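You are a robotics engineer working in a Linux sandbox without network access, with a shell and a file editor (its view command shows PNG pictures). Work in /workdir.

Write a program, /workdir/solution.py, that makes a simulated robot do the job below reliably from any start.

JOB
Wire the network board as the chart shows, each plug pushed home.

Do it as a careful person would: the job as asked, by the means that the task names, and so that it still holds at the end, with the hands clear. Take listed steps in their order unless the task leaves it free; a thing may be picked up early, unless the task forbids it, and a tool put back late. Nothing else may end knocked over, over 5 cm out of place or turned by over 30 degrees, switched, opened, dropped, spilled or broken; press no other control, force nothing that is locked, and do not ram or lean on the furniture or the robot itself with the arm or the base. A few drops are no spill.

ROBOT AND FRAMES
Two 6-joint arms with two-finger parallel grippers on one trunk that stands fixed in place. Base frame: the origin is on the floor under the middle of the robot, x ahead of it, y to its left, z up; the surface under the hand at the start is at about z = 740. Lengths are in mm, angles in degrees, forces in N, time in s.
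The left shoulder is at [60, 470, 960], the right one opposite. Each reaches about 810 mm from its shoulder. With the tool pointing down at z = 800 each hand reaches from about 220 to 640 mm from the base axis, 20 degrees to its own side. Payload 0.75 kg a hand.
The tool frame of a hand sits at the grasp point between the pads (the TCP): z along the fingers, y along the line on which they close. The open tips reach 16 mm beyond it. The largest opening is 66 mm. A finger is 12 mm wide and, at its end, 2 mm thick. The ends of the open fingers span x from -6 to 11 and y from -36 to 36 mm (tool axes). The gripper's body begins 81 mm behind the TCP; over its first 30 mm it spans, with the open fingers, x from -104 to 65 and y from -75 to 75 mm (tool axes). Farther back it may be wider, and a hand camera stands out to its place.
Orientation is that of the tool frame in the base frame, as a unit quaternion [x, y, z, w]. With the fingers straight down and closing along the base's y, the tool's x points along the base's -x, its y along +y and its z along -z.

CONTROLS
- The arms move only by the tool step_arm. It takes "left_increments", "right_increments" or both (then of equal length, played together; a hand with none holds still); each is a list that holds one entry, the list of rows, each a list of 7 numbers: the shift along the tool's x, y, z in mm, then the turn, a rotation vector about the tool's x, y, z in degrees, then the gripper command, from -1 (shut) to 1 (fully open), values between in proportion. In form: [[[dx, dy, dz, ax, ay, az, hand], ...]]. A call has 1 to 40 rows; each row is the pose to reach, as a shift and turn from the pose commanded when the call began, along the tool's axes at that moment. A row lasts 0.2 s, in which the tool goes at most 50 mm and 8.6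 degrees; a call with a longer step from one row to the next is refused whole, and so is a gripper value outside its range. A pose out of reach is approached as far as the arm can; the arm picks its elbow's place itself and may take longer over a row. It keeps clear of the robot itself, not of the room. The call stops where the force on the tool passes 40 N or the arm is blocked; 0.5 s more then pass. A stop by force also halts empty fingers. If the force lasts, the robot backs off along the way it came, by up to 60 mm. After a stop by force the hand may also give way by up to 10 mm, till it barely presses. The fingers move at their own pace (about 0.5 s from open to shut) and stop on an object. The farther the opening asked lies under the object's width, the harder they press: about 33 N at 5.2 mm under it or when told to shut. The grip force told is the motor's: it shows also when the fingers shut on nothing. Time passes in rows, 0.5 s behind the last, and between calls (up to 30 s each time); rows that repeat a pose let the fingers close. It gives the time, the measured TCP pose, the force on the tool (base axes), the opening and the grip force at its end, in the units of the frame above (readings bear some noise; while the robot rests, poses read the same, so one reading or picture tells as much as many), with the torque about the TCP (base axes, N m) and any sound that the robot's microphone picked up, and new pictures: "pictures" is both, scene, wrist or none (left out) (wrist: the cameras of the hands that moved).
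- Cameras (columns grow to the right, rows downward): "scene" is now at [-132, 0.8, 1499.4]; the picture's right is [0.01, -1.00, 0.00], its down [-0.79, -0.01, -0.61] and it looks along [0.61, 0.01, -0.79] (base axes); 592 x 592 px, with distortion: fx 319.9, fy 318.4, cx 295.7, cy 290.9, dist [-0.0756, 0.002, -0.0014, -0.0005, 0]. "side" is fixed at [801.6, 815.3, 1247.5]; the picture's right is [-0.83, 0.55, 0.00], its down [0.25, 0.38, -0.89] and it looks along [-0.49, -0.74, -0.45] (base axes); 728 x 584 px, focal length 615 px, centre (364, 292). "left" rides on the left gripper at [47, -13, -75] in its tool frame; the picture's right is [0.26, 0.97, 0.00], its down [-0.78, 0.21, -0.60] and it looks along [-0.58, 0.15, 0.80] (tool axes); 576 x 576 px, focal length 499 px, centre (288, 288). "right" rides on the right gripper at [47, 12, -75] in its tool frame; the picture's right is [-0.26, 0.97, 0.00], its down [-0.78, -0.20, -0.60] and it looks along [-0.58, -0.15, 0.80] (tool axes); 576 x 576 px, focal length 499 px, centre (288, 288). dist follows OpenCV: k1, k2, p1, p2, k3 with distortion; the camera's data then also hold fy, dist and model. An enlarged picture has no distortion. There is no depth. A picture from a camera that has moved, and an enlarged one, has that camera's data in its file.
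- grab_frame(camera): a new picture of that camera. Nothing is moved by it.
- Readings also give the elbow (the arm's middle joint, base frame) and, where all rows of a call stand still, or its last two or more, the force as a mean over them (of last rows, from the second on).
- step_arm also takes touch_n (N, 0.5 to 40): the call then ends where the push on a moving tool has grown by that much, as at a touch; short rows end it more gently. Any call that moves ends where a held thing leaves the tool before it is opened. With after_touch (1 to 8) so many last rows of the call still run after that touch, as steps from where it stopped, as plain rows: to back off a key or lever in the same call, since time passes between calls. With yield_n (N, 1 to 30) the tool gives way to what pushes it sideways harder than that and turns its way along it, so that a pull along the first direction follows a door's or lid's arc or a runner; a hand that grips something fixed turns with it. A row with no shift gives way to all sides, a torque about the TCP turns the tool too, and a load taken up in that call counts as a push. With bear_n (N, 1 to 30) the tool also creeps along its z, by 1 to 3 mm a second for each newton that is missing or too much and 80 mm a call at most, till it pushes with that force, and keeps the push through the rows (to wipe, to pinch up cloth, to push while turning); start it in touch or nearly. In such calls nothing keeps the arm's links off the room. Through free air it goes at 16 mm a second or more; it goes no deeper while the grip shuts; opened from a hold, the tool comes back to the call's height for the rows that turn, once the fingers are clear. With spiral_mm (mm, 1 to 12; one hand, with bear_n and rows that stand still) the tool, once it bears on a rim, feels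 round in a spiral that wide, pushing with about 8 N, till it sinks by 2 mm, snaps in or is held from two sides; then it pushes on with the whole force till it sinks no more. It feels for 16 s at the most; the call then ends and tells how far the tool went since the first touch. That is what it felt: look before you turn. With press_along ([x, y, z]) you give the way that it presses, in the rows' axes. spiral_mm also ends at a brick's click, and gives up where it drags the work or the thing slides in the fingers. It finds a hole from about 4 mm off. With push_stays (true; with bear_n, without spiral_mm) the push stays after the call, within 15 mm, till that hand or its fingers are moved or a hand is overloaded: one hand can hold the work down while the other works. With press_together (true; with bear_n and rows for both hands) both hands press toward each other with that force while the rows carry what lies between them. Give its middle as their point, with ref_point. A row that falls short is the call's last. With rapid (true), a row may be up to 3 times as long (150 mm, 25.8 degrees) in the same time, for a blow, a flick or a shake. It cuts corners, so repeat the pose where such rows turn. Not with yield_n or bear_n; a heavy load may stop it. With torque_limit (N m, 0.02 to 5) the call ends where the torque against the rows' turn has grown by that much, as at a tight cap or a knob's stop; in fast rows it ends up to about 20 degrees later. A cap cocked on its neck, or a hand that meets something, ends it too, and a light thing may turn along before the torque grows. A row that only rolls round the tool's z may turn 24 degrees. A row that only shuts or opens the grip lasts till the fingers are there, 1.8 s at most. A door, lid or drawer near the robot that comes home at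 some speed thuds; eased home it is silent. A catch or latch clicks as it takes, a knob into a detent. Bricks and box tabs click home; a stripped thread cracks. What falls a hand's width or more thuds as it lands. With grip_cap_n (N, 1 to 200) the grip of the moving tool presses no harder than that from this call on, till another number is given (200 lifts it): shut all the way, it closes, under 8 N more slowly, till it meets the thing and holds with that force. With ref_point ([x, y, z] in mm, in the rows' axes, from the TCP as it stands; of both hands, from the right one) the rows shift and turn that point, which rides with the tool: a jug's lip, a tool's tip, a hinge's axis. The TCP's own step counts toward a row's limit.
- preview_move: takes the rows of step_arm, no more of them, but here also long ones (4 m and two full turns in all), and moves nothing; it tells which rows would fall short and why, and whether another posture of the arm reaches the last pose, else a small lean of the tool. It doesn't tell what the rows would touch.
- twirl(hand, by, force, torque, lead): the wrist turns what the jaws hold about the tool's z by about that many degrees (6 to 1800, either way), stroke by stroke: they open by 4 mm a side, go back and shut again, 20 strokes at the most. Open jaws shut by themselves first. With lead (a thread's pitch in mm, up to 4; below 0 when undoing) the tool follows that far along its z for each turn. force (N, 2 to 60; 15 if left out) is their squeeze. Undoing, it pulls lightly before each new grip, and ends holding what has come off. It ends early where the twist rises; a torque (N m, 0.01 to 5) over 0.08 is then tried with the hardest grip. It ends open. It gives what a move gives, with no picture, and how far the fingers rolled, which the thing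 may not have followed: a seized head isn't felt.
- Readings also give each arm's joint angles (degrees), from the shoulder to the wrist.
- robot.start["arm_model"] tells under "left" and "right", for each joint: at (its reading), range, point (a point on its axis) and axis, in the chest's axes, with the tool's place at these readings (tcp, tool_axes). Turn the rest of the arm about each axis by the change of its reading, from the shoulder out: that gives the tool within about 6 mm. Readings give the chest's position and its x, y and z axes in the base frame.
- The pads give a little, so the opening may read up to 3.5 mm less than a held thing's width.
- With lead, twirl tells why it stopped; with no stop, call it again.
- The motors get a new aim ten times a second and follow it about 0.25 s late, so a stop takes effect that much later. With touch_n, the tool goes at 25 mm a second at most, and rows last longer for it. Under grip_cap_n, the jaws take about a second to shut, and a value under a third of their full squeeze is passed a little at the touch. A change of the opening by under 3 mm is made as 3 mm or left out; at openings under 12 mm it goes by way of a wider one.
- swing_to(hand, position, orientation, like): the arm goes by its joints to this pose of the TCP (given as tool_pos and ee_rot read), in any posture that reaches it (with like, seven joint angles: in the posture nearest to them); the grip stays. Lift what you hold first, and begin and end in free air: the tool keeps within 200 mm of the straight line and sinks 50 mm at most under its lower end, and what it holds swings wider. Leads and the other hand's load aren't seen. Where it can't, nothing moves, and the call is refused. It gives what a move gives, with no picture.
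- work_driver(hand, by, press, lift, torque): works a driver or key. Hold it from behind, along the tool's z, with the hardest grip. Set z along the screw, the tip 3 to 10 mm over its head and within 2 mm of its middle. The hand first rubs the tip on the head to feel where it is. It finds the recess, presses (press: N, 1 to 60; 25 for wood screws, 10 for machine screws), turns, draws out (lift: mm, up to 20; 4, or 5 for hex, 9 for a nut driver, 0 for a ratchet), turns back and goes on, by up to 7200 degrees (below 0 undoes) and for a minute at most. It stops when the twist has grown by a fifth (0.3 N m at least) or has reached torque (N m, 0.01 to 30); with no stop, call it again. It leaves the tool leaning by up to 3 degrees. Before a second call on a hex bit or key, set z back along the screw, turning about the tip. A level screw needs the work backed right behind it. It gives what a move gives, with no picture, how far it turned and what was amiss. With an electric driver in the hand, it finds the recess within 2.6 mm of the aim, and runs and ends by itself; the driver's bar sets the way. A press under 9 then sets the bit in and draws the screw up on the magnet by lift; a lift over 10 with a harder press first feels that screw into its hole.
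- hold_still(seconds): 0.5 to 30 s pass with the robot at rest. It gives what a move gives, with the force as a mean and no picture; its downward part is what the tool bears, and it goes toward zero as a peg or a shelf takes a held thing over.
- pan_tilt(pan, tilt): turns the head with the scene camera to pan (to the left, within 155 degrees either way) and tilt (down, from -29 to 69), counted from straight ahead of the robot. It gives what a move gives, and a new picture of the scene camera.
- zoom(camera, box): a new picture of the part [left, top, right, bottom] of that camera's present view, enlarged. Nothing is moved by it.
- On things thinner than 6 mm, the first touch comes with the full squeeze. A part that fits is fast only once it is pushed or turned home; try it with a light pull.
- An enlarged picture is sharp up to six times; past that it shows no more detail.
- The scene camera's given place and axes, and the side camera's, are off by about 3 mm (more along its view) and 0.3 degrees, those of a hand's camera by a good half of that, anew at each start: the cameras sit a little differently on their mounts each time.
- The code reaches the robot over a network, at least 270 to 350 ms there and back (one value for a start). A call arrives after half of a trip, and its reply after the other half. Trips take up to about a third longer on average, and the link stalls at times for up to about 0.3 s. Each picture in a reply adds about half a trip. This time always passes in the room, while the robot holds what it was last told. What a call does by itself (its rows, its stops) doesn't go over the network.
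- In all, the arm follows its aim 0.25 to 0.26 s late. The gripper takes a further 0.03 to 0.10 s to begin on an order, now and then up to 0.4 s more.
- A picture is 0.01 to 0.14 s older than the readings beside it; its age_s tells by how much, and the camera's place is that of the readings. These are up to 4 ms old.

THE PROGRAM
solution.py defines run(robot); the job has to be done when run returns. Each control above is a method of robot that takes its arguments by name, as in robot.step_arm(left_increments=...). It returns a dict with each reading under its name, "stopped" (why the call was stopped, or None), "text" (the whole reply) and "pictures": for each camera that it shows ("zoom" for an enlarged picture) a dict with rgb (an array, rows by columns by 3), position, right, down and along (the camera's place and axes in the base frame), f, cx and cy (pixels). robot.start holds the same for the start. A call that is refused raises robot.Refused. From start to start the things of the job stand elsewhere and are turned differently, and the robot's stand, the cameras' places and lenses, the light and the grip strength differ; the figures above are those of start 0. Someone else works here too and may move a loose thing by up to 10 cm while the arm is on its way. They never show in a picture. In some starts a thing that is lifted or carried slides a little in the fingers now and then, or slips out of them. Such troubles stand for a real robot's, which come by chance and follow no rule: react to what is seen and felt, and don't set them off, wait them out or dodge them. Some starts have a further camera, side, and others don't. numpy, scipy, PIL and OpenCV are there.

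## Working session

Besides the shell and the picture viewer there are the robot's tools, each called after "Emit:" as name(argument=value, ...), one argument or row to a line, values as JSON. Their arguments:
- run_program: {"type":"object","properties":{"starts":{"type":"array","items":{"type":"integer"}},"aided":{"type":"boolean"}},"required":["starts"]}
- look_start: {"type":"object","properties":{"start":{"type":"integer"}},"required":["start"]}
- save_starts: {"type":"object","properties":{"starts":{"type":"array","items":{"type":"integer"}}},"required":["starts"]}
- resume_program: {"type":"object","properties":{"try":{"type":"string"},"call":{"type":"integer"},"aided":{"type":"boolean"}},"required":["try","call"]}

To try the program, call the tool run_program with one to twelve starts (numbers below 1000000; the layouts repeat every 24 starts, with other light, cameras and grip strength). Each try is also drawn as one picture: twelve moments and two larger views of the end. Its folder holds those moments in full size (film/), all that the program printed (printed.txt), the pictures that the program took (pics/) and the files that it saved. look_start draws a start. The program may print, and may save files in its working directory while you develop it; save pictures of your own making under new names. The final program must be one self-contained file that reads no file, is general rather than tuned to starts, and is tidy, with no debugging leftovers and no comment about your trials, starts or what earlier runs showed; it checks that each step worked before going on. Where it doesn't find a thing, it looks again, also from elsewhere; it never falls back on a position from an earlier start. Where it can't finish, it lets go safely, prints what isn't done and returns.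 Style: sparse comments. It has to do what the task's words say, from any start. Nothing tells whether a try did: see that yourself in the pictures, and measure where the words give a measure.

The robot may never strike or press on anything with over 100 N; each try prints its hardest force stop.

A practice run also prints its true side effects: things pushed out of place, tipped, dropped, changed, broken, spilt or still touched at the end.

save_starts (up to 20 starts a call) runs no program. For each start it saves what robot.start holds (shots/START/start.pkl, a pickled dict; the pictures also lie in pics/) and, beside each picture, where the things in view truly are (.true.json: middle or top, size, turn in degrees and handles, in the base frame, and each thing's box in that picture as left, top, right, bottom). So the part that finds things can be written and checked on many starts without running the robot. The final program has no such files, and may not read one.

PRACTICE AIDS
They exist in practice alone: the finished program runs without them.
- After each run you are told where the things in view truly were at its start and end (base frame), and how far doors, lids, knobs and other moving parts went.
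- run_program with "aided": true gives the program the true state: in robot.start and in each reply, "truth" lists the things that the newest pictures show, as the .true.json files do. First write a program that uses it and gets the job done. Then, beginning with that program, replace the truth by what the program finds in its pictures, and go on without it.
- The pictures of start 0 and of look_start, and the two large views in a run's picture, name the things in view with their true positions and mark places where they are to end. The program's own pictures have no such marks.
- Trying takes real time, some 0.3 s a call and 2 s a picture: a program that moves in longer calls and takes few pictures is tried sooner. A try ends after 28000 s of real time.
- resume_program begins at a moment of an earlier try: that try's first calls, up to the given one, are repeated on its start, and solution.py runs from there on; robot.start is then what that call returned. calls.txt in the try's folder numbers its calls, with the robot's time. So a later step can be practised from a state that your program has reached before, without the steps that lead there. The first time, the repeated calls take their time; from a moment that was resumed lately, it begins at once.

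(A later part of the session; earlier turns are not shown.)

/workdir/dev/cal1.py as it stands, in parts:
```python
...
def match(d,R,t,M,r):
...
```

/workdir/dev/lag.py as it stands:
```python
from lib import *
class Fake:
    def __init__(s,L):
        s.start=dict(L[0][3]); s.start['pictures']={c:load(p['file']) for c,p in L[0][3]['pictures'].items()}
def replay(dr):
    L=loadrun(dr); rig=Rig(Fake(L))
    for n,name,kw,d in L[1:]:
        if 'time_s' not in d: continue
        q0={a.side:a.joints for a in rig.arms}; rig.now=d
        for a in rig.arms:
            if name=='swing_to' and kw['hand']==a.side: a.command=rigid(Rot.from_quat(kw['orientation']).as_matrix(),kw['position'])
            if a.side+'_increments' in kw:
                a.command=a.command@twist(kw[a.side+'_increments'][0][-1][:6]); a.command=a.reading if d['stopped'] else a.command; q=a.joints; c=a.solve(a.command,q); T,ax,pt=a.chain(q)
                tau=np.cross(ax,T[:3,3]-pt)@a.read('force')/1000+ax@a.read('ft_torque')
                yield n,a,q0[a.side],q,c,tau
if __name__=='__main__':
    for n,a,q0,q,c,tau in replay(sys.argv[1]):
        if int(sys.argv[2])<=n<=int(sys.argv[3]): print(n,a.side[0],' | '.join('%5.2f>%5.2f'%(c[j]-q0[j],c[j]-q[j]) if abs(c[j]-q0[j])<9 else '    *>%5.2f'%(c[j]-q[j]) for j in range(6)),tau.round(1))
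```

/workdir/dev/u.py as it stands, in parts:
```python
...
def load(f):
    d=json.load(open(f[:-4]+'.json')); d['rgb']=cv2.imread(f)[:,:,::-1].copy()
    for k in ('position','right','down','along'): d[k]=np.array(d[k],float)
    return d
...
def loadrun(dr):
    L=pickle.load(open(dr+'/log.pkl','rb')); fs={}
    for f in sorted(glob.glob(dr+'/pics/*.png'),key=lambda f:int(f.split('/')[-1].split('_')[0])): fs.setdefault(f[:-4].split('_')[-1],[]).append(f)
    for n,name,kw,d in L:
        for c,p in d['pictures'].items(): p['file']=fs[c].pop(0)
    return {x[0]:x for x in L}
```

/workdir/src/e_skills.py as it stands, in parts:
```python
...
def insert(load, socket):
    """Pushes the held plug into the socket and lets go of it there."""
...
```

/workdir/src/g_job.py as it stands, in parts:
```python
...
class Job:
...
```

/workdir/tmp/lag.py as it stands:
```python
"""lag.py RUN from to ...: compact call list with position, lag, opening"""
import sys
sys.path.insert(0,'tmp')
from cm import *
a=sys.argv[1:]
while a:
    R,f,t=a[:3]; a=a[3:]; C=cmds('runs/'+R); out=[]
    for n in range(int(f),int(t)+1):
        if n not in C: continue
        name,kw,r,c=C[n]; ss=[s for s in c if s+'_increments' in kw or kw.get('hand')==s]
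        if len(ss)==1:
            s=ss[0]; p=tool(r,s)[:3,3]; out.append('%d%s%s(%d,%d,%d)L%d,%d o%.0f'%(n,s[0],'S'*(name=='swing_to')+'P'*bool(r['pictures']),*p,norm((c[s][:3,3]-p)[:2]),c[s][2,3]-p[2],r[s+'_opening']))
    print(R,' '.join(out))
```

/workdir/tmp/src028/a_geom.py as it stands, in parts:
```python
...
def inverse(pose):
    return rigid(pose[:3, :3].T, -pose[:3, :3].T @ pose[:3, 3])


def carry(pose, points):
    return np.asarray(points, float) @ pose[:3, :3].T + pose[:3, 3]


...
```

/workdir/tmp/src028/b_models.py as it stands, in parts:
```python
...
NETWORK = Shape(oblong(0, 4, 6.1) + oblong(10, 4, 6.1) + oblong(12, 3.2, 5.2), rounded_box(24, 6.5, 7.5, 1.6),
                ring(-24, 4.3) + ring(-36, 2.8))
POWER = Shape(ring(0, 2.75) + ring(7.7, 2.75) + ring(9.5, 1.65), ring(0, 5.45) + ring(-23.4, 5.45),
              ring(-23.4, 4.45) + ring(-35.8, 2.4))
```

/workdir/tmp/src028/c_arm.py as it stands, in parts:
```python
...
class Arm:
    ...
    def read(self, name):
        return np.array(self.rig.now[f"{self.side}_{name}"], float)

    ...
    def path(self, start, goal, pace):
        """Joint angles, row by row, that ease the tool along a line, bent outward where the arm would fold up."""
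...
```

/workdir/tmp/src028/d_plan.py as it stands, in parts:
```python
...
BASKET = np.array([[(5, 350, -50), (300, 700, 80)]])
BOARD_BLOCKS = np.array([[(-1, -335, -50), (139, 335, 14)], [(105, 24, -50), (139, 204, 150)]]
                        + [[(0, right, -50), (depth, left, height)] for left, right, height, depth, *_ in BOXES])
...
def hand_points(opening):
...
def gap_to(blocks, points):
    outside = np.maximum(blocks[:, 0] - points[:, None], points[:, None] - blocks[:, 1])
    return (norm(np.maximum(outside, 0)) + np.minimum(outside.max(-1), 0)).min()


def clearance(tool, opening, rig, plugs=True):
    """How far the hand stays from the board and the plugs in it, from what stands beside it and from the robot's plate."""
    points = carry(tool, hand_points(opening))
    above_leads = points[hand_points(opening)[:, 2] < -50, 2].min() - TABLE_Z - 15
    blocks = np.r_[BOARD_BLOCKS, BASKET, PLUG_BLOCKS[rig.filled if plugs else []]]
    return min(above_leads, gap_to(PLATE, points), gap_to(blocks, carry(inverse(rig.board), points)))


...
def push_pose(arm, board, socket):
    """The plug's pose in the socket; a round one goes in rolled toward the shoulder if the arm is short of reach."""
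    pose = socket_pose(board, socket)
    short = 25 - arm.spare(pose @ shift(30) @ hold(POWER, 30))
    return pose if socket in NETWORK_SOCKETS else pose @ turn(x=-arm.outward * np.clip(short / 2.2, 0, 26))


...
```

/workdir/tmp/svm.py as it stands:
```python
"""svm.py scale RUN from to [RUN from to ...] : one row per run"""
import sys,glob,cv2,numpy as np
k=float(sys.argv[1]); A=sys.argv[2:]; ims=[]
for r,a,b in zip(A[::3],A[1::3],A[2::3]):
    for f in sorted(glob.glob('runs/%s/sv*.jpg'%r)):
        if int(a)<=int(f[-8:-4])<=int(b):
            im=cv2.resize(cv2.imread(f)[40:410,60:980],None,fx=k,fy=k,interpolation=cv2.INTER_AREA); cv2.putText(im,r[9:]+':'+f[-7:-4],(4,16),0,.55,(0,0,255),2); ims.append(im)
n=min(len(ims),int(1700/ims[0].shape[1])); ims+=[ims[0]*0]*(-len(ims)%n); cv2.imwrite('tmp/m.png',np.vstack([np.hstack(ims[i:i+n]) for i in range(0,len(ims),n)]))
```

View /workdir/tmp/m.png

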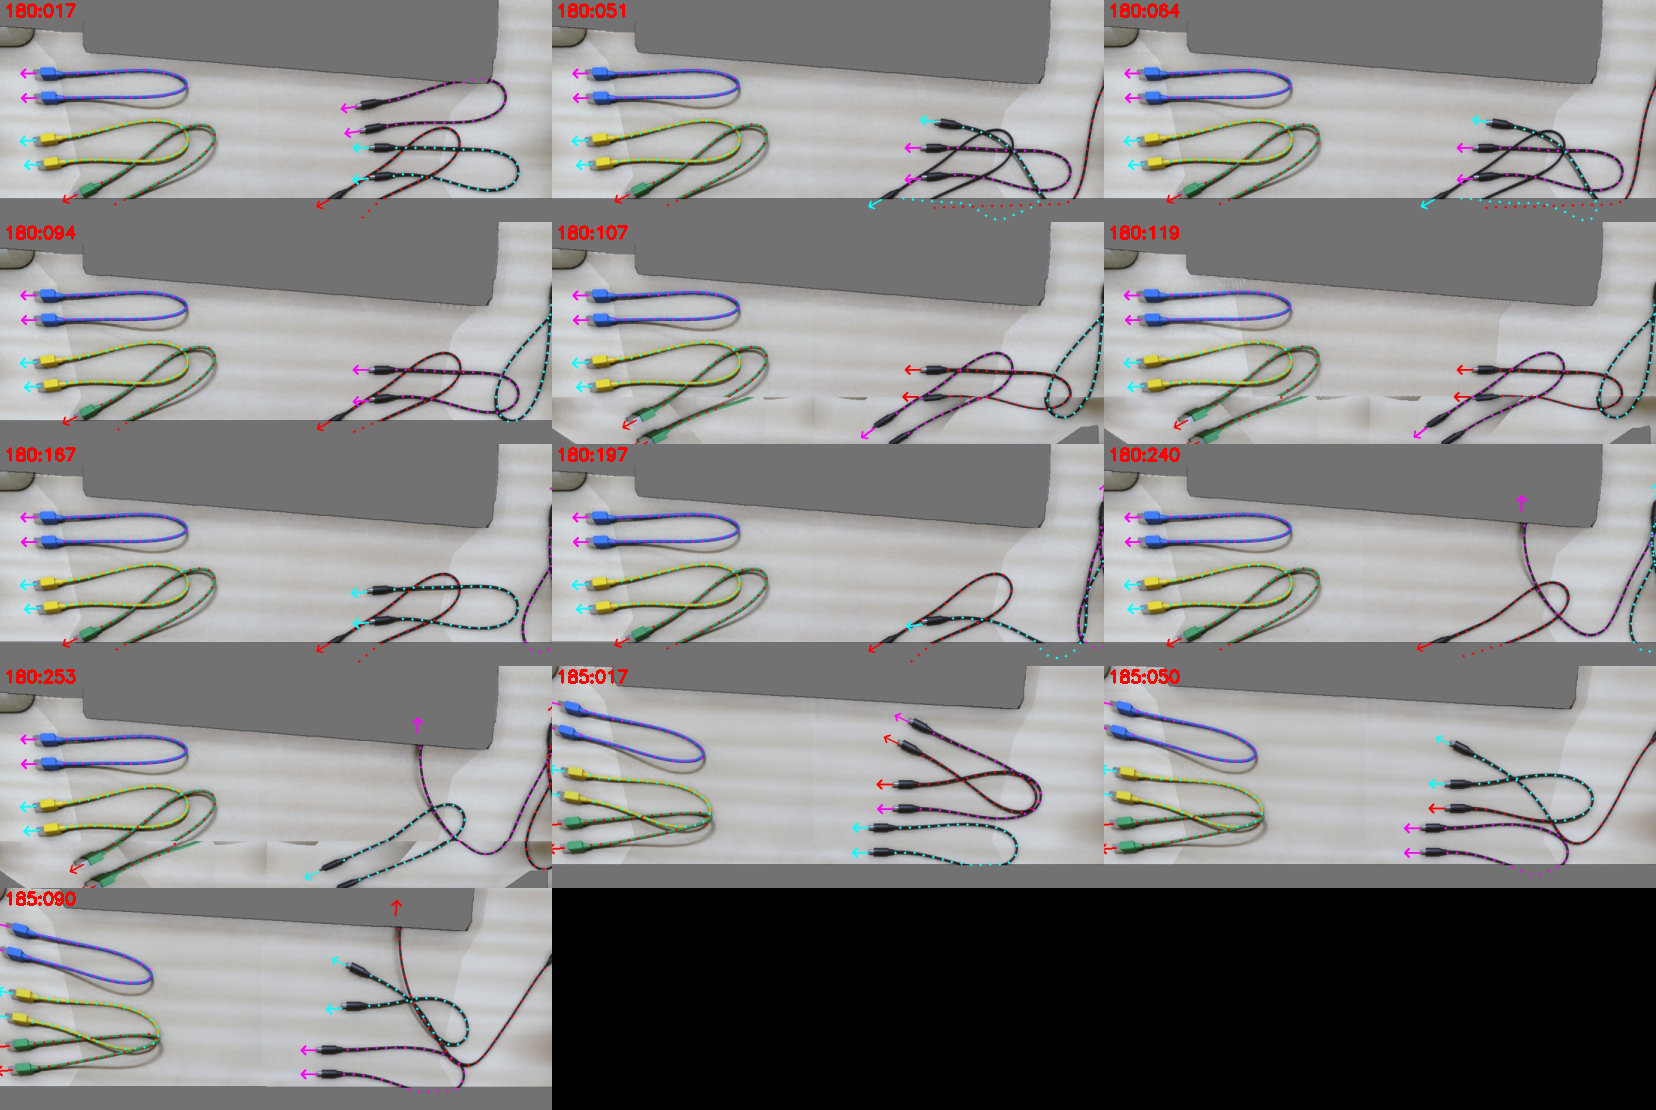

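```bash
cd /workdir; python tmp/svm.py 0.6 028_start168 157 470 028_start169 164 300; tmp/rg 028_start168 88 440 "survey|=====|SETBACK|rest at|>> [^sh]" 150; cat tmp/u3.py
```

```text
[88] survey [10] [] blu c-4 435,407,95 475,412,95 | yel c-3 347,394,70 385,380,70 | gre c-9 281,389,105 242,378,105 | bla c-9 320,-150,90 361,-14
[88] ===== 5 plug in left 30.5 0 [239 390 105.] [5, 11, 'left', 30, 8]
[136] SETBACK the plug has slipped too far in the fingers
[140] rest at [380 210 747 70 0 0.]
[157] survey [10] [] blu c-4 435,408,95 475,414,95 | yel c11 363,386,95 396,379,65 | gre c7 286,385,110 384,241,-19 | bla c-10 320,-149,90 361,-1
[157] ===== 5 plug in left -7.96 1 [282 396 110.] [5, 11, 'left', 30, 0]
[233] survey [5, 10] [] blu c-2 434,408,95 475,413,95 | yel c-3 364,384,95 394,383,65 | gre c7 #5 482,207,35 | bla c-9 319,-148,90 360,-150,90 | 
[233] ===== 4 plug in left 37.14 0 [399 394 65.] [4, 9, 'left', 30, 0]
[281] survey [4, 5, 10] [] blu c-2 434,408,95 474,413,95 | yel c45 #4 312,341,100 | gre c3 #5 479,200,35 | bla c-9 319,-150,90 360,-149,90 | bla 
[281] ===== 9 tow 90 0 [310 353 100.] ['left', 30, 0, 0, 'right']
[281] rest at [308 60 747 70 0 0.]
[311] survey [4, 5, 10] [] blu c-2 434,408,95 474,413,95 | yel c16 #4 258,80,125 | gre c4 #5 478,202,40 | bla c-9 319,-150,90 360,-149,90 | bla c
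[311] ===== 4 look 93 0 None None
[324] survey [4, 5, 10] [] blu c-2 434,408,95 474,413,95 | yel c9 #4 258,79,125 | gre c3 #5 478,202,40 | bla c-9 319,-150,90 360,-149,90 | bla c7
[324] ===== 4 look 93 1 None None
[337] survey [4, 5, 10] [] blu c-2 434,408,95 474,413,95 | yel c9 #4 258,79,125 | gre c1 #5 478,202,40 | bla c-9 360,-149,90 319,-148,90 | bla c9
[337] ===== 5 look 98 0 None None
[350] survey [4, 5, 10] [] blu c-1 434,408,95 474,413,95 | yel c9 #4 258,79,125 | gre c3 #5 478,202,40 | bla c-9 318,-148,90 360,-148,90 | bla c
[350] ===== 5 look 93 1 None None
[362] survey [4, 5, 10] [] blu c-2 434,408,95 474,412,95 | yel c9 #4 258,79,125 | gre c2 #5 478,201,40 | bla c-7 320,-149,90 361,-149,90 | bla c
[362] ===== 5 look 93 2 None None
[375] survey [4, 5, 10] [] blu c-1 434,408,95 474,413,95 | yel c10 #4 258,79,125 | gre c3 #5 481,201,35 | bla c-9 319,-148,90 359,-148,90 | bla 
[375] ===== 4 look 98 2 None None
[388] survey [4, 5, 10] [] blu c-1 434,408,95 474,413,95 | yel c9 #4 258,79,125 | gre c3 #5 481,201,35 | bla c-9 319,-148,90 359,-149,90 | bla c
[388] ===== 9 plug in right 102 0 [251 89 125.] [9, 4, 'right', 30, 0]
[435] survey [4, 5, 9, 10] [] blu c9 435,387,85 476,395,85 | gre c12 #5 431,173,90 | bla c-9 319,-149,90 360,-148,90 | bla c8 #10 434,-496,-40 |
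[435] ===== 11 tow -1.36 0 [431 185 90.] ['left', -15, 0, 0, 'right']
[435] rest at [332 -30 747 70 0 0.]
import sys; sys.path.insert(0,'dev')
from rs import *
import lib
import importlib.util as iu; sp=iu.spec_from_file_location('lg','dev/lag.py'); m=iu.module_from_spec(sp); sp.loader.exec_module(m); Fake=m.Fake
col={s:c for c,*ss in WIRES for s in ss}
H=[]
lib.hoist=lambda arm,spots:H.append(spots[:1])
runs=['025_start%d'%s for s in (122,123,126,127,128,129,131,139,140,141,142,143)]+['024_start%d'%s for s in (97,100,106,108,114,118)]
for run in runs[int(sys.argv[1])::2]:
    N=[(n,len(d['snapped'])) for n,tag,d in pickle.load(open('runs/'+run+'/notes.pkl','rb')) if tag=='job']
    for want in (6,7):
      ns=[n for n,k in N if k==want][:1]
      for n,C,B,d in (charts(run,ns[0],ns[0]) if ns else []):
        J=Job(Fake(list(loadrun('runs/'+run).values()))); J.rig.state=d['state']; J.chart=C; J.snapped=d['snapped']; J.seated={k:Plug(col[k],socket_pose(B,k),socket=k) for k in d['snapped']}; J.rig.filled=list(J.seated)
        J.leads=[l for c in ('green','yellow','blue') for l in find_leads(C,c,1,[],[p for p in J.seated.values() if p.colour==c],[],[])]
        S=sorted((st for w in J.open_wires() for st in J.steps(w)),key=lambda s:s.cost); s=S[0]; H.clear()
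        if s.plug is not None and s.name[1]!='drag':
            J.free(s.plug,[a for a in s.action.args if isinstance(a,Arm)][0],next(iter(J.ends(s.wire)),None))
        print(run,int(run[9:])%24,n,sorted(set(d['snapped'])&{1,2,4,5,9,11}),'under:'+''.join(l[0].colour[0] for l in J.leads if J.is_under(l)),[(x.name,round(x.cost)) for x in S[:2]],np.round(H).tolist(),flush=True)
```

View /workdir/tmp/m.png

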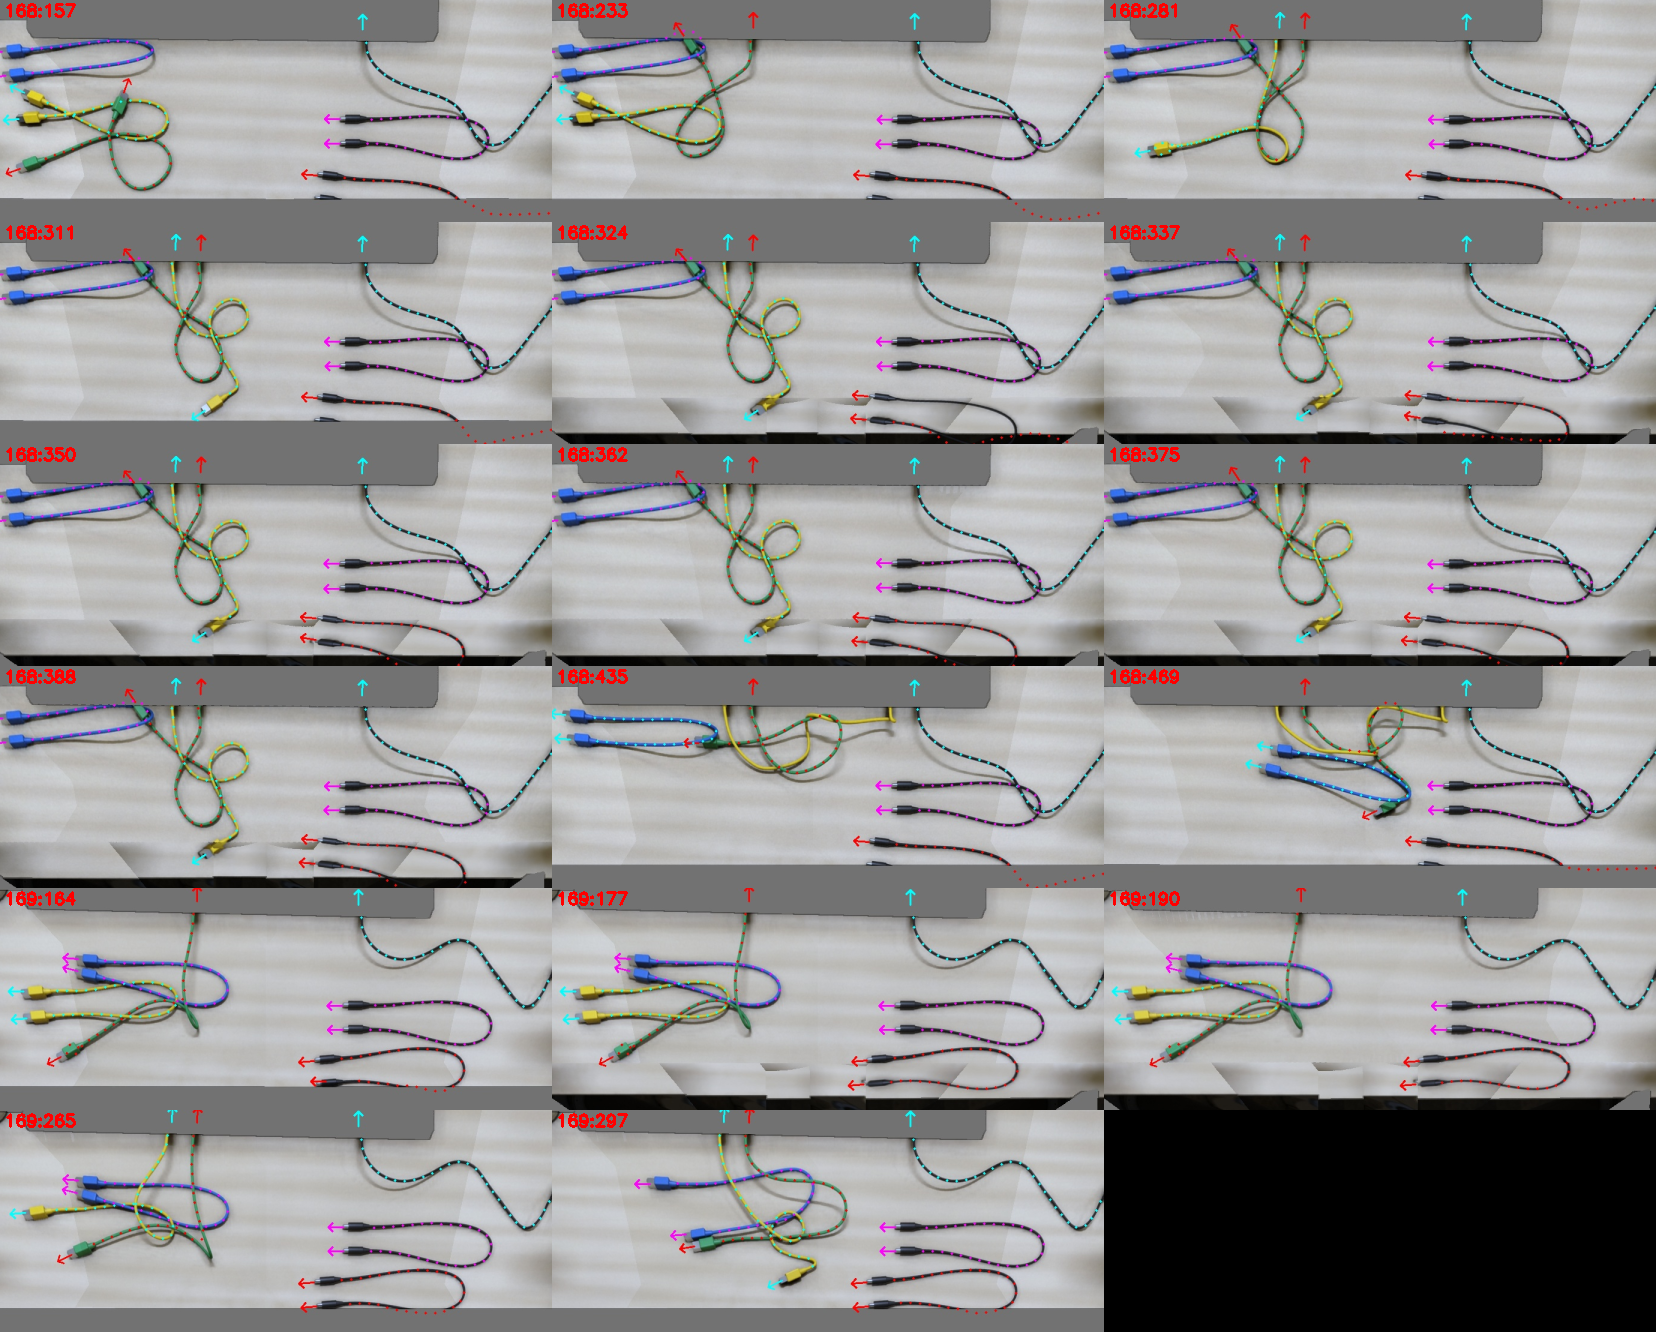

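```bash
cd /workdir && tmp/rg 028_start168 118 137 "" 170; tmp/rg 028_start180 126 146 "" 150; tmp/rg 028_start183 17 26 "" 150; cat dev/rs.py
```

```text
[118] nose 6.7 [0.1 -0.1 0.7 -0.2 0.1 -0.1] [38.25 38.24 69.47 31.08 65.65 -82.99] [46.23 44.43 100.27 -28.81 -57.5 16.49]
[121] locate [0.74] [0.16, 0.89, 0.71] 123 [-0.6 -0.9 0.7 0 -0.8 89.9]
[122] locate [0.47] [0.21, 0.57, 0.37] 249 [0.5 -0.1 -1 0.5 -0.6 90.4]
[125] regrip 13.8 [0 -0.5 1.7 0.1 -0.2 0.1] [46.62 45.01 100.54 -28.14 -58.36 -74.57]
[133] locate [0.55] [0.28, 0.94, 0.17] 76 [0 0.2 -0.4 0 0.4 90 ]
[133] locate [0.68] [0.24, 0.91, 0.64] 74 [-1.9 0.1 0.2 0 2.7 90 ]
[133] first sight 0.76
[135] >> stopped in row 5 (right hand): the force on the tool changed by as much as was asked
[135] brace [-1.85 -1.28 0.13] [46.53 -96.64 73.77] [41.05 58.06 44.2 -0.1 58.66 01]
[136] locate [0.64] [0.18, 0.91, 0.57] 73 [0 0 0 0 -0.1 90 ]
[136] locate [0.64] [0.18, 0.91, 0.57] 73 [0.1 0 0 0 -0.2 90 ]
[136] SETBACK the plug has slipped too far in the fingers
[126] shut 5.3 [-2.7 -3.1 0.5 -0.3 -0.6 0.1] [316.3 -182.3 745.9 90.4 -0.2 -0.5]
[128] cable 5.3
[143] >> right hand out of reach, approached as far as the arm can: row 11 (row 11: the arm can't take that pose from this posture; short by 4 
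[143] SETBACK a pose was out of reach
[17] proud 0
[17] survey [] [] blu c0 407,387,70 446,376,70 | yel c2 321,404,85 359,403,90 | gre c5 277,379,105 238,368,105 | bla c3 391,-175,95 431,-171,95 | 
[17] ===== 10 tow 1 0 [430 -159 95.] ['right', 30, -16, 0, 'right']
[17] rest at [460 -495 747 -45 0 0.]
[18] locate [0.66] [0.78, 0.66, 0.61] 85 [-2.1 -0.2 3.1 -2 -1.6 0.1]
[18] locate [0.31, 0.41, 0.58, 0.78] [0.0, 0.78, 0] 37 [4.4 -0.9 -1.8 9.8 27.4 3.7]
[18] locate [0.57, 0.65, 0.52, 0.78] [0.75, 0.6, 0.74] 83 [-2.8 0.1 3.7 -2 -1.3 0.1]
[18] locate [0.45, 0.42, 0.34, 0.33] [0.5, 0.46, 0.42] 97 [-5.7 2.8 -0.2 -8.5 -10.6 1.9]
[18] wide 0.66 0.65 [430.8 -161.6 748.5 93 -1.6 0.1] [430.5 -162.3 749.1 93 -1.3 0.1]
[19] locate [0.34, 0.53, 0.57] [0.57, 0.58, 0.53] 166 [1.7 0 -1.3 1.1 4.5 3.6]
[19] locate [0.62] [0.46, 0.69, 0.81] 177 [-0.9 0.3 -0.7 -2.2 -2.1 1.4]
[19] SETBACK the plug does not lie as it was seen
[26] board seen [517.92 -37.43 -2.17] 0.92 [509.24 -36.51 -2.17]
[26] proud 0
[26] survey [] [] blu c-8 407,387,70 446,375,70 | yel c-6 321,404,85 359,403,90 | gre c-2 277,379,105 238,368,105 | bla c-6 314,-145,90 355,-148,
[26] ===== 8 tow -5 0 [390 -163 95.] ['right', 30, 0, 0, 'right']
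[26] rest at [460 -495 747 -45 0 0.]
"""rs.py RUN [from to]: replays the surveys of a run (head views only) -> tmp/m.png"""
from lib import *
import time
src=open('dev/rec.py').read(); exec(src[src.index('def paint'):src.index('def debug_survey')])
def charts(run,a=0,b=9999):
    dr='runs/'+run; L=loadrun(dr)
    for n,tag,d in pickle.load(open(dr+'/notes.pkl','rb')):
        if tag!='job' or not a<=n<=b: continue
        k=max(i for i in L if i<=n and L[i][1]=='pan_tilt')+1; V=[]
        while k in L and L[k][1]=='zoom': V.append(View(load(L[k][3]['pictures']['zoom']['file']))); k+=1
        B=board_pose(d['state'][12:])
        for v in V:
            v.pose=shift(*d['state'][12:14]-d['place'][:2])@v.pose
            for pose,blocks in ((shift(5),PLATE),(B,BOARD_BLOCKS),(B@shift(25),BASKET)): hide_blocks(v,pose,blocks)
        yield n,Chart(V),B,d
if __name__=='__main__':
    ims=[];leads=[];old=set()
    for n,C,B,d in charts(sys.argv[1],*map(int,sys.argv[2:4])):
        t=time.time(); S=d['snapped']; ends={s:Plug('black',socket_pose(B,s),socket=s) for s in S}
        W=[w[1:] for w in WIRES if w[0]=='black']; fin=[[ends[s] for s in w] for w in W if set(w)<=S]; beg=[ends[s] for w in W for s in w if s in S and not set(w)<=S]
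        if len(fin)==3: break
        loose=find_plugs(C,'black',[])
        for s in beg:
            if s.socket not in old:
                gone=[l for l in leads if not all(any(p.matches(q) for q in loose) for p in l)]
                if gone: gone[0].append(s)
        old=S; leads=find_leads(C,'black',3-len(fin),fin,beg,leads,[])
        print(n,'%.1fs'%(time.time()-t),' | '.join('c%.0f '%l[0].cost+' '.join('%d,%d,%d(%.2f)'%(*p.middle[:2],p.yaw,p.likeness) if p.socket is None else '#%d'%p.socket for p in l) for l in leads),[round(float(p.likeness),2) for p in loose])
        im=paint(C,leads,.6)[:240,150:]; im=im.copy(); cv2.putText(im,str(n),(4,16),0,.55,(0,0,255),2); ims.append(im)
    grid(ims,min(3,len(ims)))
```

```bash
cd /workdir && cat > tmp/v1.py <<'E'
import sys; sys.path.insert(0,'dev')
from rs import *
import lib
import importlib.util as iu; sp=iu.spec_from_file_location('lg','dev/lag.py'); m=iu.module_from_spec(sp); sp.loader.exec_module(m); Fake=m.Fake
# held pose of plugs at the first line-up look, and the clearance there
for dr in sorted(glob.glob('runs/028_*')):
    L=loadrun(dr); N=pickle.load(open(dr+'/notes.pkl','rb')); J=Job(Fake(list(L.values()))); out=[]
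    log=open(dr+'/log.txt').read().splitlines()
    import re
    steps=[(int(re.match(r'\[(\d+)',l)[1]),int(l.split('=====')[1].split()[0]),'left' in l.split('=====')[1][:20]) for l in log if '=====' in l and 'plug in' in l]
    braces=[int(re.match(r'\[(\d+)',l)[1]) for l in log if '] brace' in l]
    for b in braces:
        n0,s,left=[x for x in steps if x[0]<b][-1]; d=[d for n,t,d in N if t=='job' and n==n0][0]
        q=[d for n,t,d in N if t=='locate' and n==b+1]
        if not q: continue
        q=q[0]; arm=J.rig.arms[not left]; J.rig.state=d['state']; held=d['mounts'][not left]@inverse(q['cams'][-1])@q['guess']
        shape=NETWORK if q['net'] else POWER; tool=push_pose(arm,J.rig.board,s)@inverse(held)
        pts=carry(inverse(J.rig.board)@tool,hand_points(shape.height)); g=[gap_to(np.r_[BOARD_BLOCKS,BASKET],p[None]) for p in pts]
        out.append('%d:%.1f(p%d,x%.1f,k%d)'%(s,clearance(tool,shape.height,J.rig,plugs=False),np.degrees(np.arctan2(held[2,0],-held[0,0])),carry(inverse(held),(3,0,16))[0],np.argmin(g)))
    print(dr[-3:],' '.join(out))
E
python tmp/v1.py; sed -n 1,60p src/b_models.py
```

```text
168 10:6.4(p30,x-10.8,k0) 5:0.4(p32,x-4.6,k14) 5:2.5(p29,x-6.9,k14) 4:5.5(p29,x-9.9,k14) 9:6.7(p32,x-10.9,k0) 11:3.1(p29,x-7.5,k0)
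169 10:5.3(p29,x-9.6,k14) 5:3.7(p29,x-8.1,k14) 4:3.8(p30,x-8.1,k14) 9:3.2(p29,x-7.6,k0) 11:4.3(p29,x-8.6,k0)
170 10:6.0(p29,x-10.3,k0) 5:4.5(p29,x-8.9,k0) 4:2.1(p29,x-6.5,k14) 9:3.5(p29,x-7.8,k0) 11:3.1(p30,x-7.4,k0)
171 10:6.0(p28,x-10.4,k0) 4:3.4(p30,x-7.8,k14) 5:2.2(p29,x-6.6,k14) 9:2.5(p30,x-6.8,k0) 11:3.4(p29,x-7.7,k0)
174 10:5.3(p30,x-9.6,k14) 5:4.6(p29,x-9.0,k14) 4:3.5(p29,x-7.9,k14) 9:4.3(p28,x-8.7,k0) 11:2.4(p30,x-6.7,k0)
177 10:5.7(p29,x-10.0,k14) 4:4.2(p30,x-8.5,k14) 5:4.0(p29,x-8.4,k14) 11:3.7(p29,x-8.0,k0) 9:3.8(p30,x-8.1,k0)
180 10:6.2(p29,x-10.5,k0) 5:5.1(p29,x-9.5,k14) 4:3.5(p30,x-7.8,k0) 11:3.1(p29,x-7.4,k0) 9:1.7(p30,x-6.1,k0)
182 10:4.5(p29,x-8.9,k0) 4:1.7(p29,x-6.0,k14) 9:7.6(p29,x-12.0,k0) 5:3.9(p31,x-8.2,k0) 11:7.1(p31,x-11.4,k0)
183 10:4.2(p29,x-8.5,k0) 4:3.4(p30,x-7.8,k14) 5:2.0(p30,x-6.3,k14) 11:2.8(p30,x-7.1,k0) 9:3.0(p30,x-7.4,k0)
185 10:5.5(p29,x-9.8,k14) 5:3.2(p30,x-7.5,k14) 4:2.6(p30,x-6.9,k14) 11:7.4(p28,x-11.8,k14) 9:7.9(p28,x-12.3,k0)
186 10:5.1(p29,x-9.5,k0) 5:3.0(p29,x-7.4,k14) 4:2.5(p29,x-6.8,k14) 9:4.3(p29,x-8.7,k0) 11:4.8(p27,x-9.2,k0)
188 10:5.9(p30,x-10.2,k0) 4:3.2(p29,x-7.6,k0) 9:3.0(p29,x-7.3,k0) 5:6.1(p27,x-10.5,k14) 11:3.0(p30,x-7.3,k0)


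# ---------------------------------------------------------------- the board
# Board frame: origin on the table below the socket faces, x into the sockets, y to the left, z up.

SOCKET_Z = 32.2
SOCKET_Y = (293, 250, 177, 136, 95, 53, -18, -60, -102, -172, -216, -289)
NETWORK_SOCKETS = (1, 2, 4, 5, 9, 11)
DARK_SOCKETS = (2, 3, 4, 5, 9, 10)
BOXES = (  # left, right, height, depth, and the vents' front, back, left, right
    (320, 220, 60.0, 114.2, 51.9, 103.7, 306, 234),
    (204, 24, 58.0, 123.6, 47.9, 113.4, 179, 49),
    (10, -130, 56.0, 98.9, 50.6, 88.4, -10, -110),
    (-144, -244, 79.6, 119.1, 45.7, 109.1, -158, -230),
    (-257, -321, 52.0, 71.2, 51.0, 60.6, -267, -313))


def board_edges():
    rows = []
    for socket, y in enumerate(SOCKET_Y):
        frame_sign = -1 if socket in DARK_SOCKETS else 1
        if socket in NETWORK_SOCKETS:
            for a, b, z, sign in ((6.5, 4.5, SOCKET_Z, 1), (9.55, 8.6, SOCKET_Z + 0.26, frame_sign)):
                corners = [(0, y + a, z + b), (0, y - a, z + b), (0, y - a, z - b), (0, y + a, z - b)]
                for k in range(4):
                    rows += edge_line(corners[k - 1], corners[k], 2.2 * b / 4.5, sign, 1, socket)
        else:
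            for radius, sign in ((3.2, 1), (6.55, frame_sign)):
                rows += [[0, y + radius * np.cos(t), SOCKET_Z + radius * np.sin(t), 0, -np.sin(t), np.cos(t),
                          sign, 1, socket] for t in np.arange(16) * np.pi / 8]
    rows += edge_line((-1, 335, 2.2), (-1, -335, 2.2), 7.5, 1, 0.5)
    for y in (335, -335):
        rows += edge_line((60, y, 13.6), (0, y, 13.6), 7.5, 0, 0.3)
    for left, right, height, depth, front, back, vent_left, vent_right in BOXES:
        rows += edge_line((depth, left, height - 0.6), (depth, right, height - 0.6), 8, 0, 0.5)
        rows += edge_line((front, vent_left, height), (front, vent_right, height), 12, -1, 0.3)
        rows += edge_line((back, vent_left, height), (back, vent_right, height), 12, 1, 0.3)
        rows += edge_line((0.7, left, height - 0.7), (0.7, right, height - 0.7), 8, 0, 0)
        for y in (left, right):
            rows += edge_line((0, y, 14), (0, y, height), 7.5, 0, 0)
            rows += edge_line((0, y, height), (depth, y, height), 13, 0, 0)
    return Edges(rows)


BOARD = board_edges()


def board_pose(place):
    return shift(place[0], place[1], TABLE_Z + 2) @ turn(z=place[2])


def socket_pose(board, socket):
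    return board @ shift(0, SOCKET_Y[socket], SOCKET_Z)


def search(view, field, edges, in_camera, rolls, depths, reach):
    """Coarse search over the camera's roll, distance and aim; gives the model's best pose in the camera."""
    tries = [turn(z=roll) @ shift(z=depth) @ in_camera for roll in rolls for depth in depths]
    found = [slide(view, field, edges, pose, reach) for pose in tries]
    best = int(np.argmax([score for score, _ in found]))
```

```bash
cd /workdir && grep -h -B2 "does not lie as it was seen" runs/02[2-8]_*/log.txt | cut -c1-90 | grep -v SETBACK | head -70; grep -c "does not lie" runs/02[2-8]_*/log.txt | grep -v ":0"
```

```text
[774 2050s]   locate [0.36, 0.39, 0.36] [0.0, 0.41, 0.47] 179 [ 0.9  0.2  2.4 -0.3 -3.7  0
[774 2050s]   locate [0.37] [0.35, 0.38, 0.38] 202 [-0.6 -0.9  1.7 -1.8 -1.7  0.3]
--
[492 1339s]   locate [0.31, 0.34, 0.32, 0.29, 0.33, 0.29, 0.28, 0.33, 0.31, 0.37, 0.35, 0.
[492 1339s]   locate [0.23] [0.15, 0.36, 0.11] 249 [-1.   1.6 -0.3  2.1  0.3 -0.4]
--
[535 1487s]   locate [0.21, 0.22, 0.2, 0.31, 0.28, 0.16, 0.33, 0.29, 0.2, 0.3, 0.31, 0.25,
[535 1487s]   locate [0.28] [0.21, 0.34, 0.33] 260 [-0.9 -0.3  0.4  1.6 -0.  -3.1]
--
[556 1560s]   locate [0.26, 0.21, 0.27, 0.21, 0.23, 0.25, 0.3, 0.3, 0.32, 0.27, 0.24, 0.3,
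[556 1560s]   locate [0.26] [0.13, 0.34, 0.53] 263 [ 0.3 -1.  -0.5  0.2  0.4 -1.7]
--
[565 1594s]   locate [0.27, 0.22, 0.23, 0.22, 0.18, 0.31, 0.3, 0.21, 0.18, 0.22, 0.3, 0.22
[565 1594s]   locate [0.33] [0.24, 0.41, 0.41] 272 [ 1.  -0.9  1.   1.2 -0.6  1.8]
--
[574 1630s]   locate [0.3, 0.34, 0.32, 0.35, 0.32, 0.37, 0.39, 0.36, 0.29, 0.38, 0.37, 0.3
[574 1630s]   locate [0.32] [0.27, 0.41, 0.2] 244 [-0.6 -0.   0.  -0.  -0.2  0.7]
--
[392 1131s]   locate [0.28, 0.32, 0.31, 0.29, 0.24, 0.25, 0.26, 0.25, 0.24, 0.29, 0.28, 0.
[392 1131s]   locate [0.25] [0.2, 0.32, 0.17] 252 [-0.4  0.1 -0.3  0.5 -0.1 -1.2]
--
[487 1496s]   locate [0.18, 0.23, 0.19, 0.29, 0.3, 0.35, 0.28, 0.27, 0.28, 0.22, 0.28, 0.2
[487 1496s]   locate [0.24] [0.03, 0.44, 0.31] 265 [ 0.5  0.3  0.7  0.2 -0.8 -0.8]
--
[413 1131s]   locate [0.27, 0.26, 0.29, 0.25, 0.2, 0.24, 0.23, 0.26, 0.24, 0.22, 0.28, 0.2
[413 1131s]   locate [0.2] [0.05, 0.31, 0.35] 255 [ 0.9  1.   1.1  0.7 -1.5 -7.2]
--
[435 1219s]   locate [0.36, 0.35, 0.33, 0.26, 0.29, 0.28, 0.32, 0.32, 0.32, 0.25, 0.25, 0.
[435 1219s]   locate [0.34] [0.14, 0.55, 0.26] 274 [ 0.7  0.7  0.6  1.6  1.9 -0.2]
--
[471 1231s]   locate [0.17, 0.32, 0.22, 0.24, 0.33, 0.22, 0.19, 0.25, 0.16, 0.29, 0.29, 0.
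[471 1231s]   locate [0.4] [0.33, 0.51, 0.2] 178 [ 0.2 -0.4  1.3 -2.1  0.5  3.9]
--
[641 1770s]   locate [0.29, 0.33, 0.27, 0.31, 0.33, 0.32, 0.26, 0.27, 0.26, 0.27, 0.28, 0.
[641 1770s]   locate [0.35] [0.16, 0.51, 0.78] 250 [ 0.8  0.2  2.2  1.6  2.6 -6.3]
--
[490 1353s]   locate [0.26, 0.3, 0.2, 0.38, 0.35, 0.32, 0.31, 0.3, 0.26, 0.33, 0.29, 0.27,
[490 1353s]   locate [0.33] [0.29, 0.41, 0.2] 248 [-0.4 -0.5  1.2  0.1 -0.4  0.5]
--
[410 1142s]   locate [0.38, 0.3, 0.13, 0.35, 0.33, 0.25, 0.31, 0.3, 0.1, 0.36, 0.32, 0.29,
[410 1142s]   locate [0.26] [0.14, 0.46, 0.08] 268 [-0.2 -0.1 -0.1 -0.3  1.  -2.7]
--
[592 1712s]   locate [0.26, 0.33, 0.34, 0.25, 0.29, 0.3, 0.26, 0.21, 0.28, 0.24, 0.24, 0.2
[592 1712s]   locate [0.24] [0.18, 0.31, 0.67] 235 [ 1.   1.1  1.9  3.2 -2.  -2.9]
--
[642 1898s]   locate [0.33, 0.3, 0.31, 0.27, 0.32, 0.27, 0.32, 0.32, 0.25, 0.3, 0.31, 0.26
[642 1898s]   locate [0.23] [0.19, 0.34, 0.0] 266 [ 1.3  0.6  2.1  0.8 -2.9 -1.8]
--
[572 1647s]   locate [0.19, 0.29, 0.3, 0.27, 0.21, 0.23, 0.22, 0.23, 0.24, 0.28, 0.24, 0.3
[572 1647s]   locate [0.25] [0.15, 0.39, 0.2] 237 [ 0.9  0.1 -0.1 -1.3  1.4  1.2]
--
[594 1729s]   locate [0.24, 0.25, 0.29, 0.23, 0.24, 0.24, 0.21, 0.27, 0.2, 0.24, 0.23, 0.2
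[594 1729s]   locate [0.26] [0.18, 0.32, 0.6] 245 [-0.5  0.2  0.6  1.2  0.5 -1.4]
--
[329 969s]   locate [0.4, 0.41, 0.4] [0.36, 0.42, 0.39] 200 [ 0.3 -3.7  3.6 -2.4 -8.2  1.2
[329 969s]   locate [0.42] [0.42, 0.44, 0.38] 207 [ 1.2  0.1 -1.4 -0.8 -0.1  0.8]
--
[610 1576s]   locate [0.34, 0.3, 0.38, 0.29, 0.25, 0.27, 0.29, 0.34, 0.35, 0.24, 0.39, 0.3
[610 1576s]   locate [0.3] [0.26, 0.32, 0.47] 254 [ 0.4 -1.7  0.5 -0.9 -0.   6.4]
--
[660 1730s]   locate [0.35, 0.3, 0.34, 0.39, 0.4, 0.31, 0.35, 0.35, 0.32, 0.34, 0.4, 0.34,
[660 1730s]   locate [0.33] [0.2, 0.46, 0.35] 264 [ 0.8 -0.5 -0.2 -0.1 -0.   1.3]
--
[669 1758s]   locate [0.36, 0.33, 0.36, 0.32, 0.3, 0.29, 0.28, 0.29, 0.26, 0.22, 0.26, 0.2
[669 1758s]   locate [0.31] [0.23, 0.34, 0.46] 260 [-0.9  0.4  0.5 -0.1  2.8  1.8]
--
[704 1879s]   locate [0.19, 0.2, 0.3, 0.24, 0.31, 0.25, 0.24, 0.22, 0.26, 0.21, 0.28, 0.18
[704 1879s]   locate [0.24] [0.18, 0.31, 0.2] 234 [ 0.6  1.  -1.3  0.6  0.8 -1.6]
--
[535 1503s]   locate [0.3, 0.26, 0.26, 0.27, 0.33, 0.26, 0.27, 0.31, 0.2, 0.29, 0.32, 0.26
runs/023_start52/log.txt:1
runs/023_start54/log.txt:1
runs/023_start56/log.txt:4
runs/023_start57/log.txt:2
runs/023_start58/log.txt:2
runs/023_start69/log.txt:2
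runs/024_start100/log.txt:1
runs/024_start102/log.txt:1
runs/024_start104/log.txt:2
runs/024_start114/log.txt:2
runs/024_start117/log.txt:1
runs/024_start118/log.txt:4
runs/025_start122/log.txt:1
runs/025_start126/log.txt:1
runs/027_start145/log.txt:6
runs/027_start150/log.txt:1
runs/027_start156/log.txt:2
runs/028_start183/log.txt:1
```

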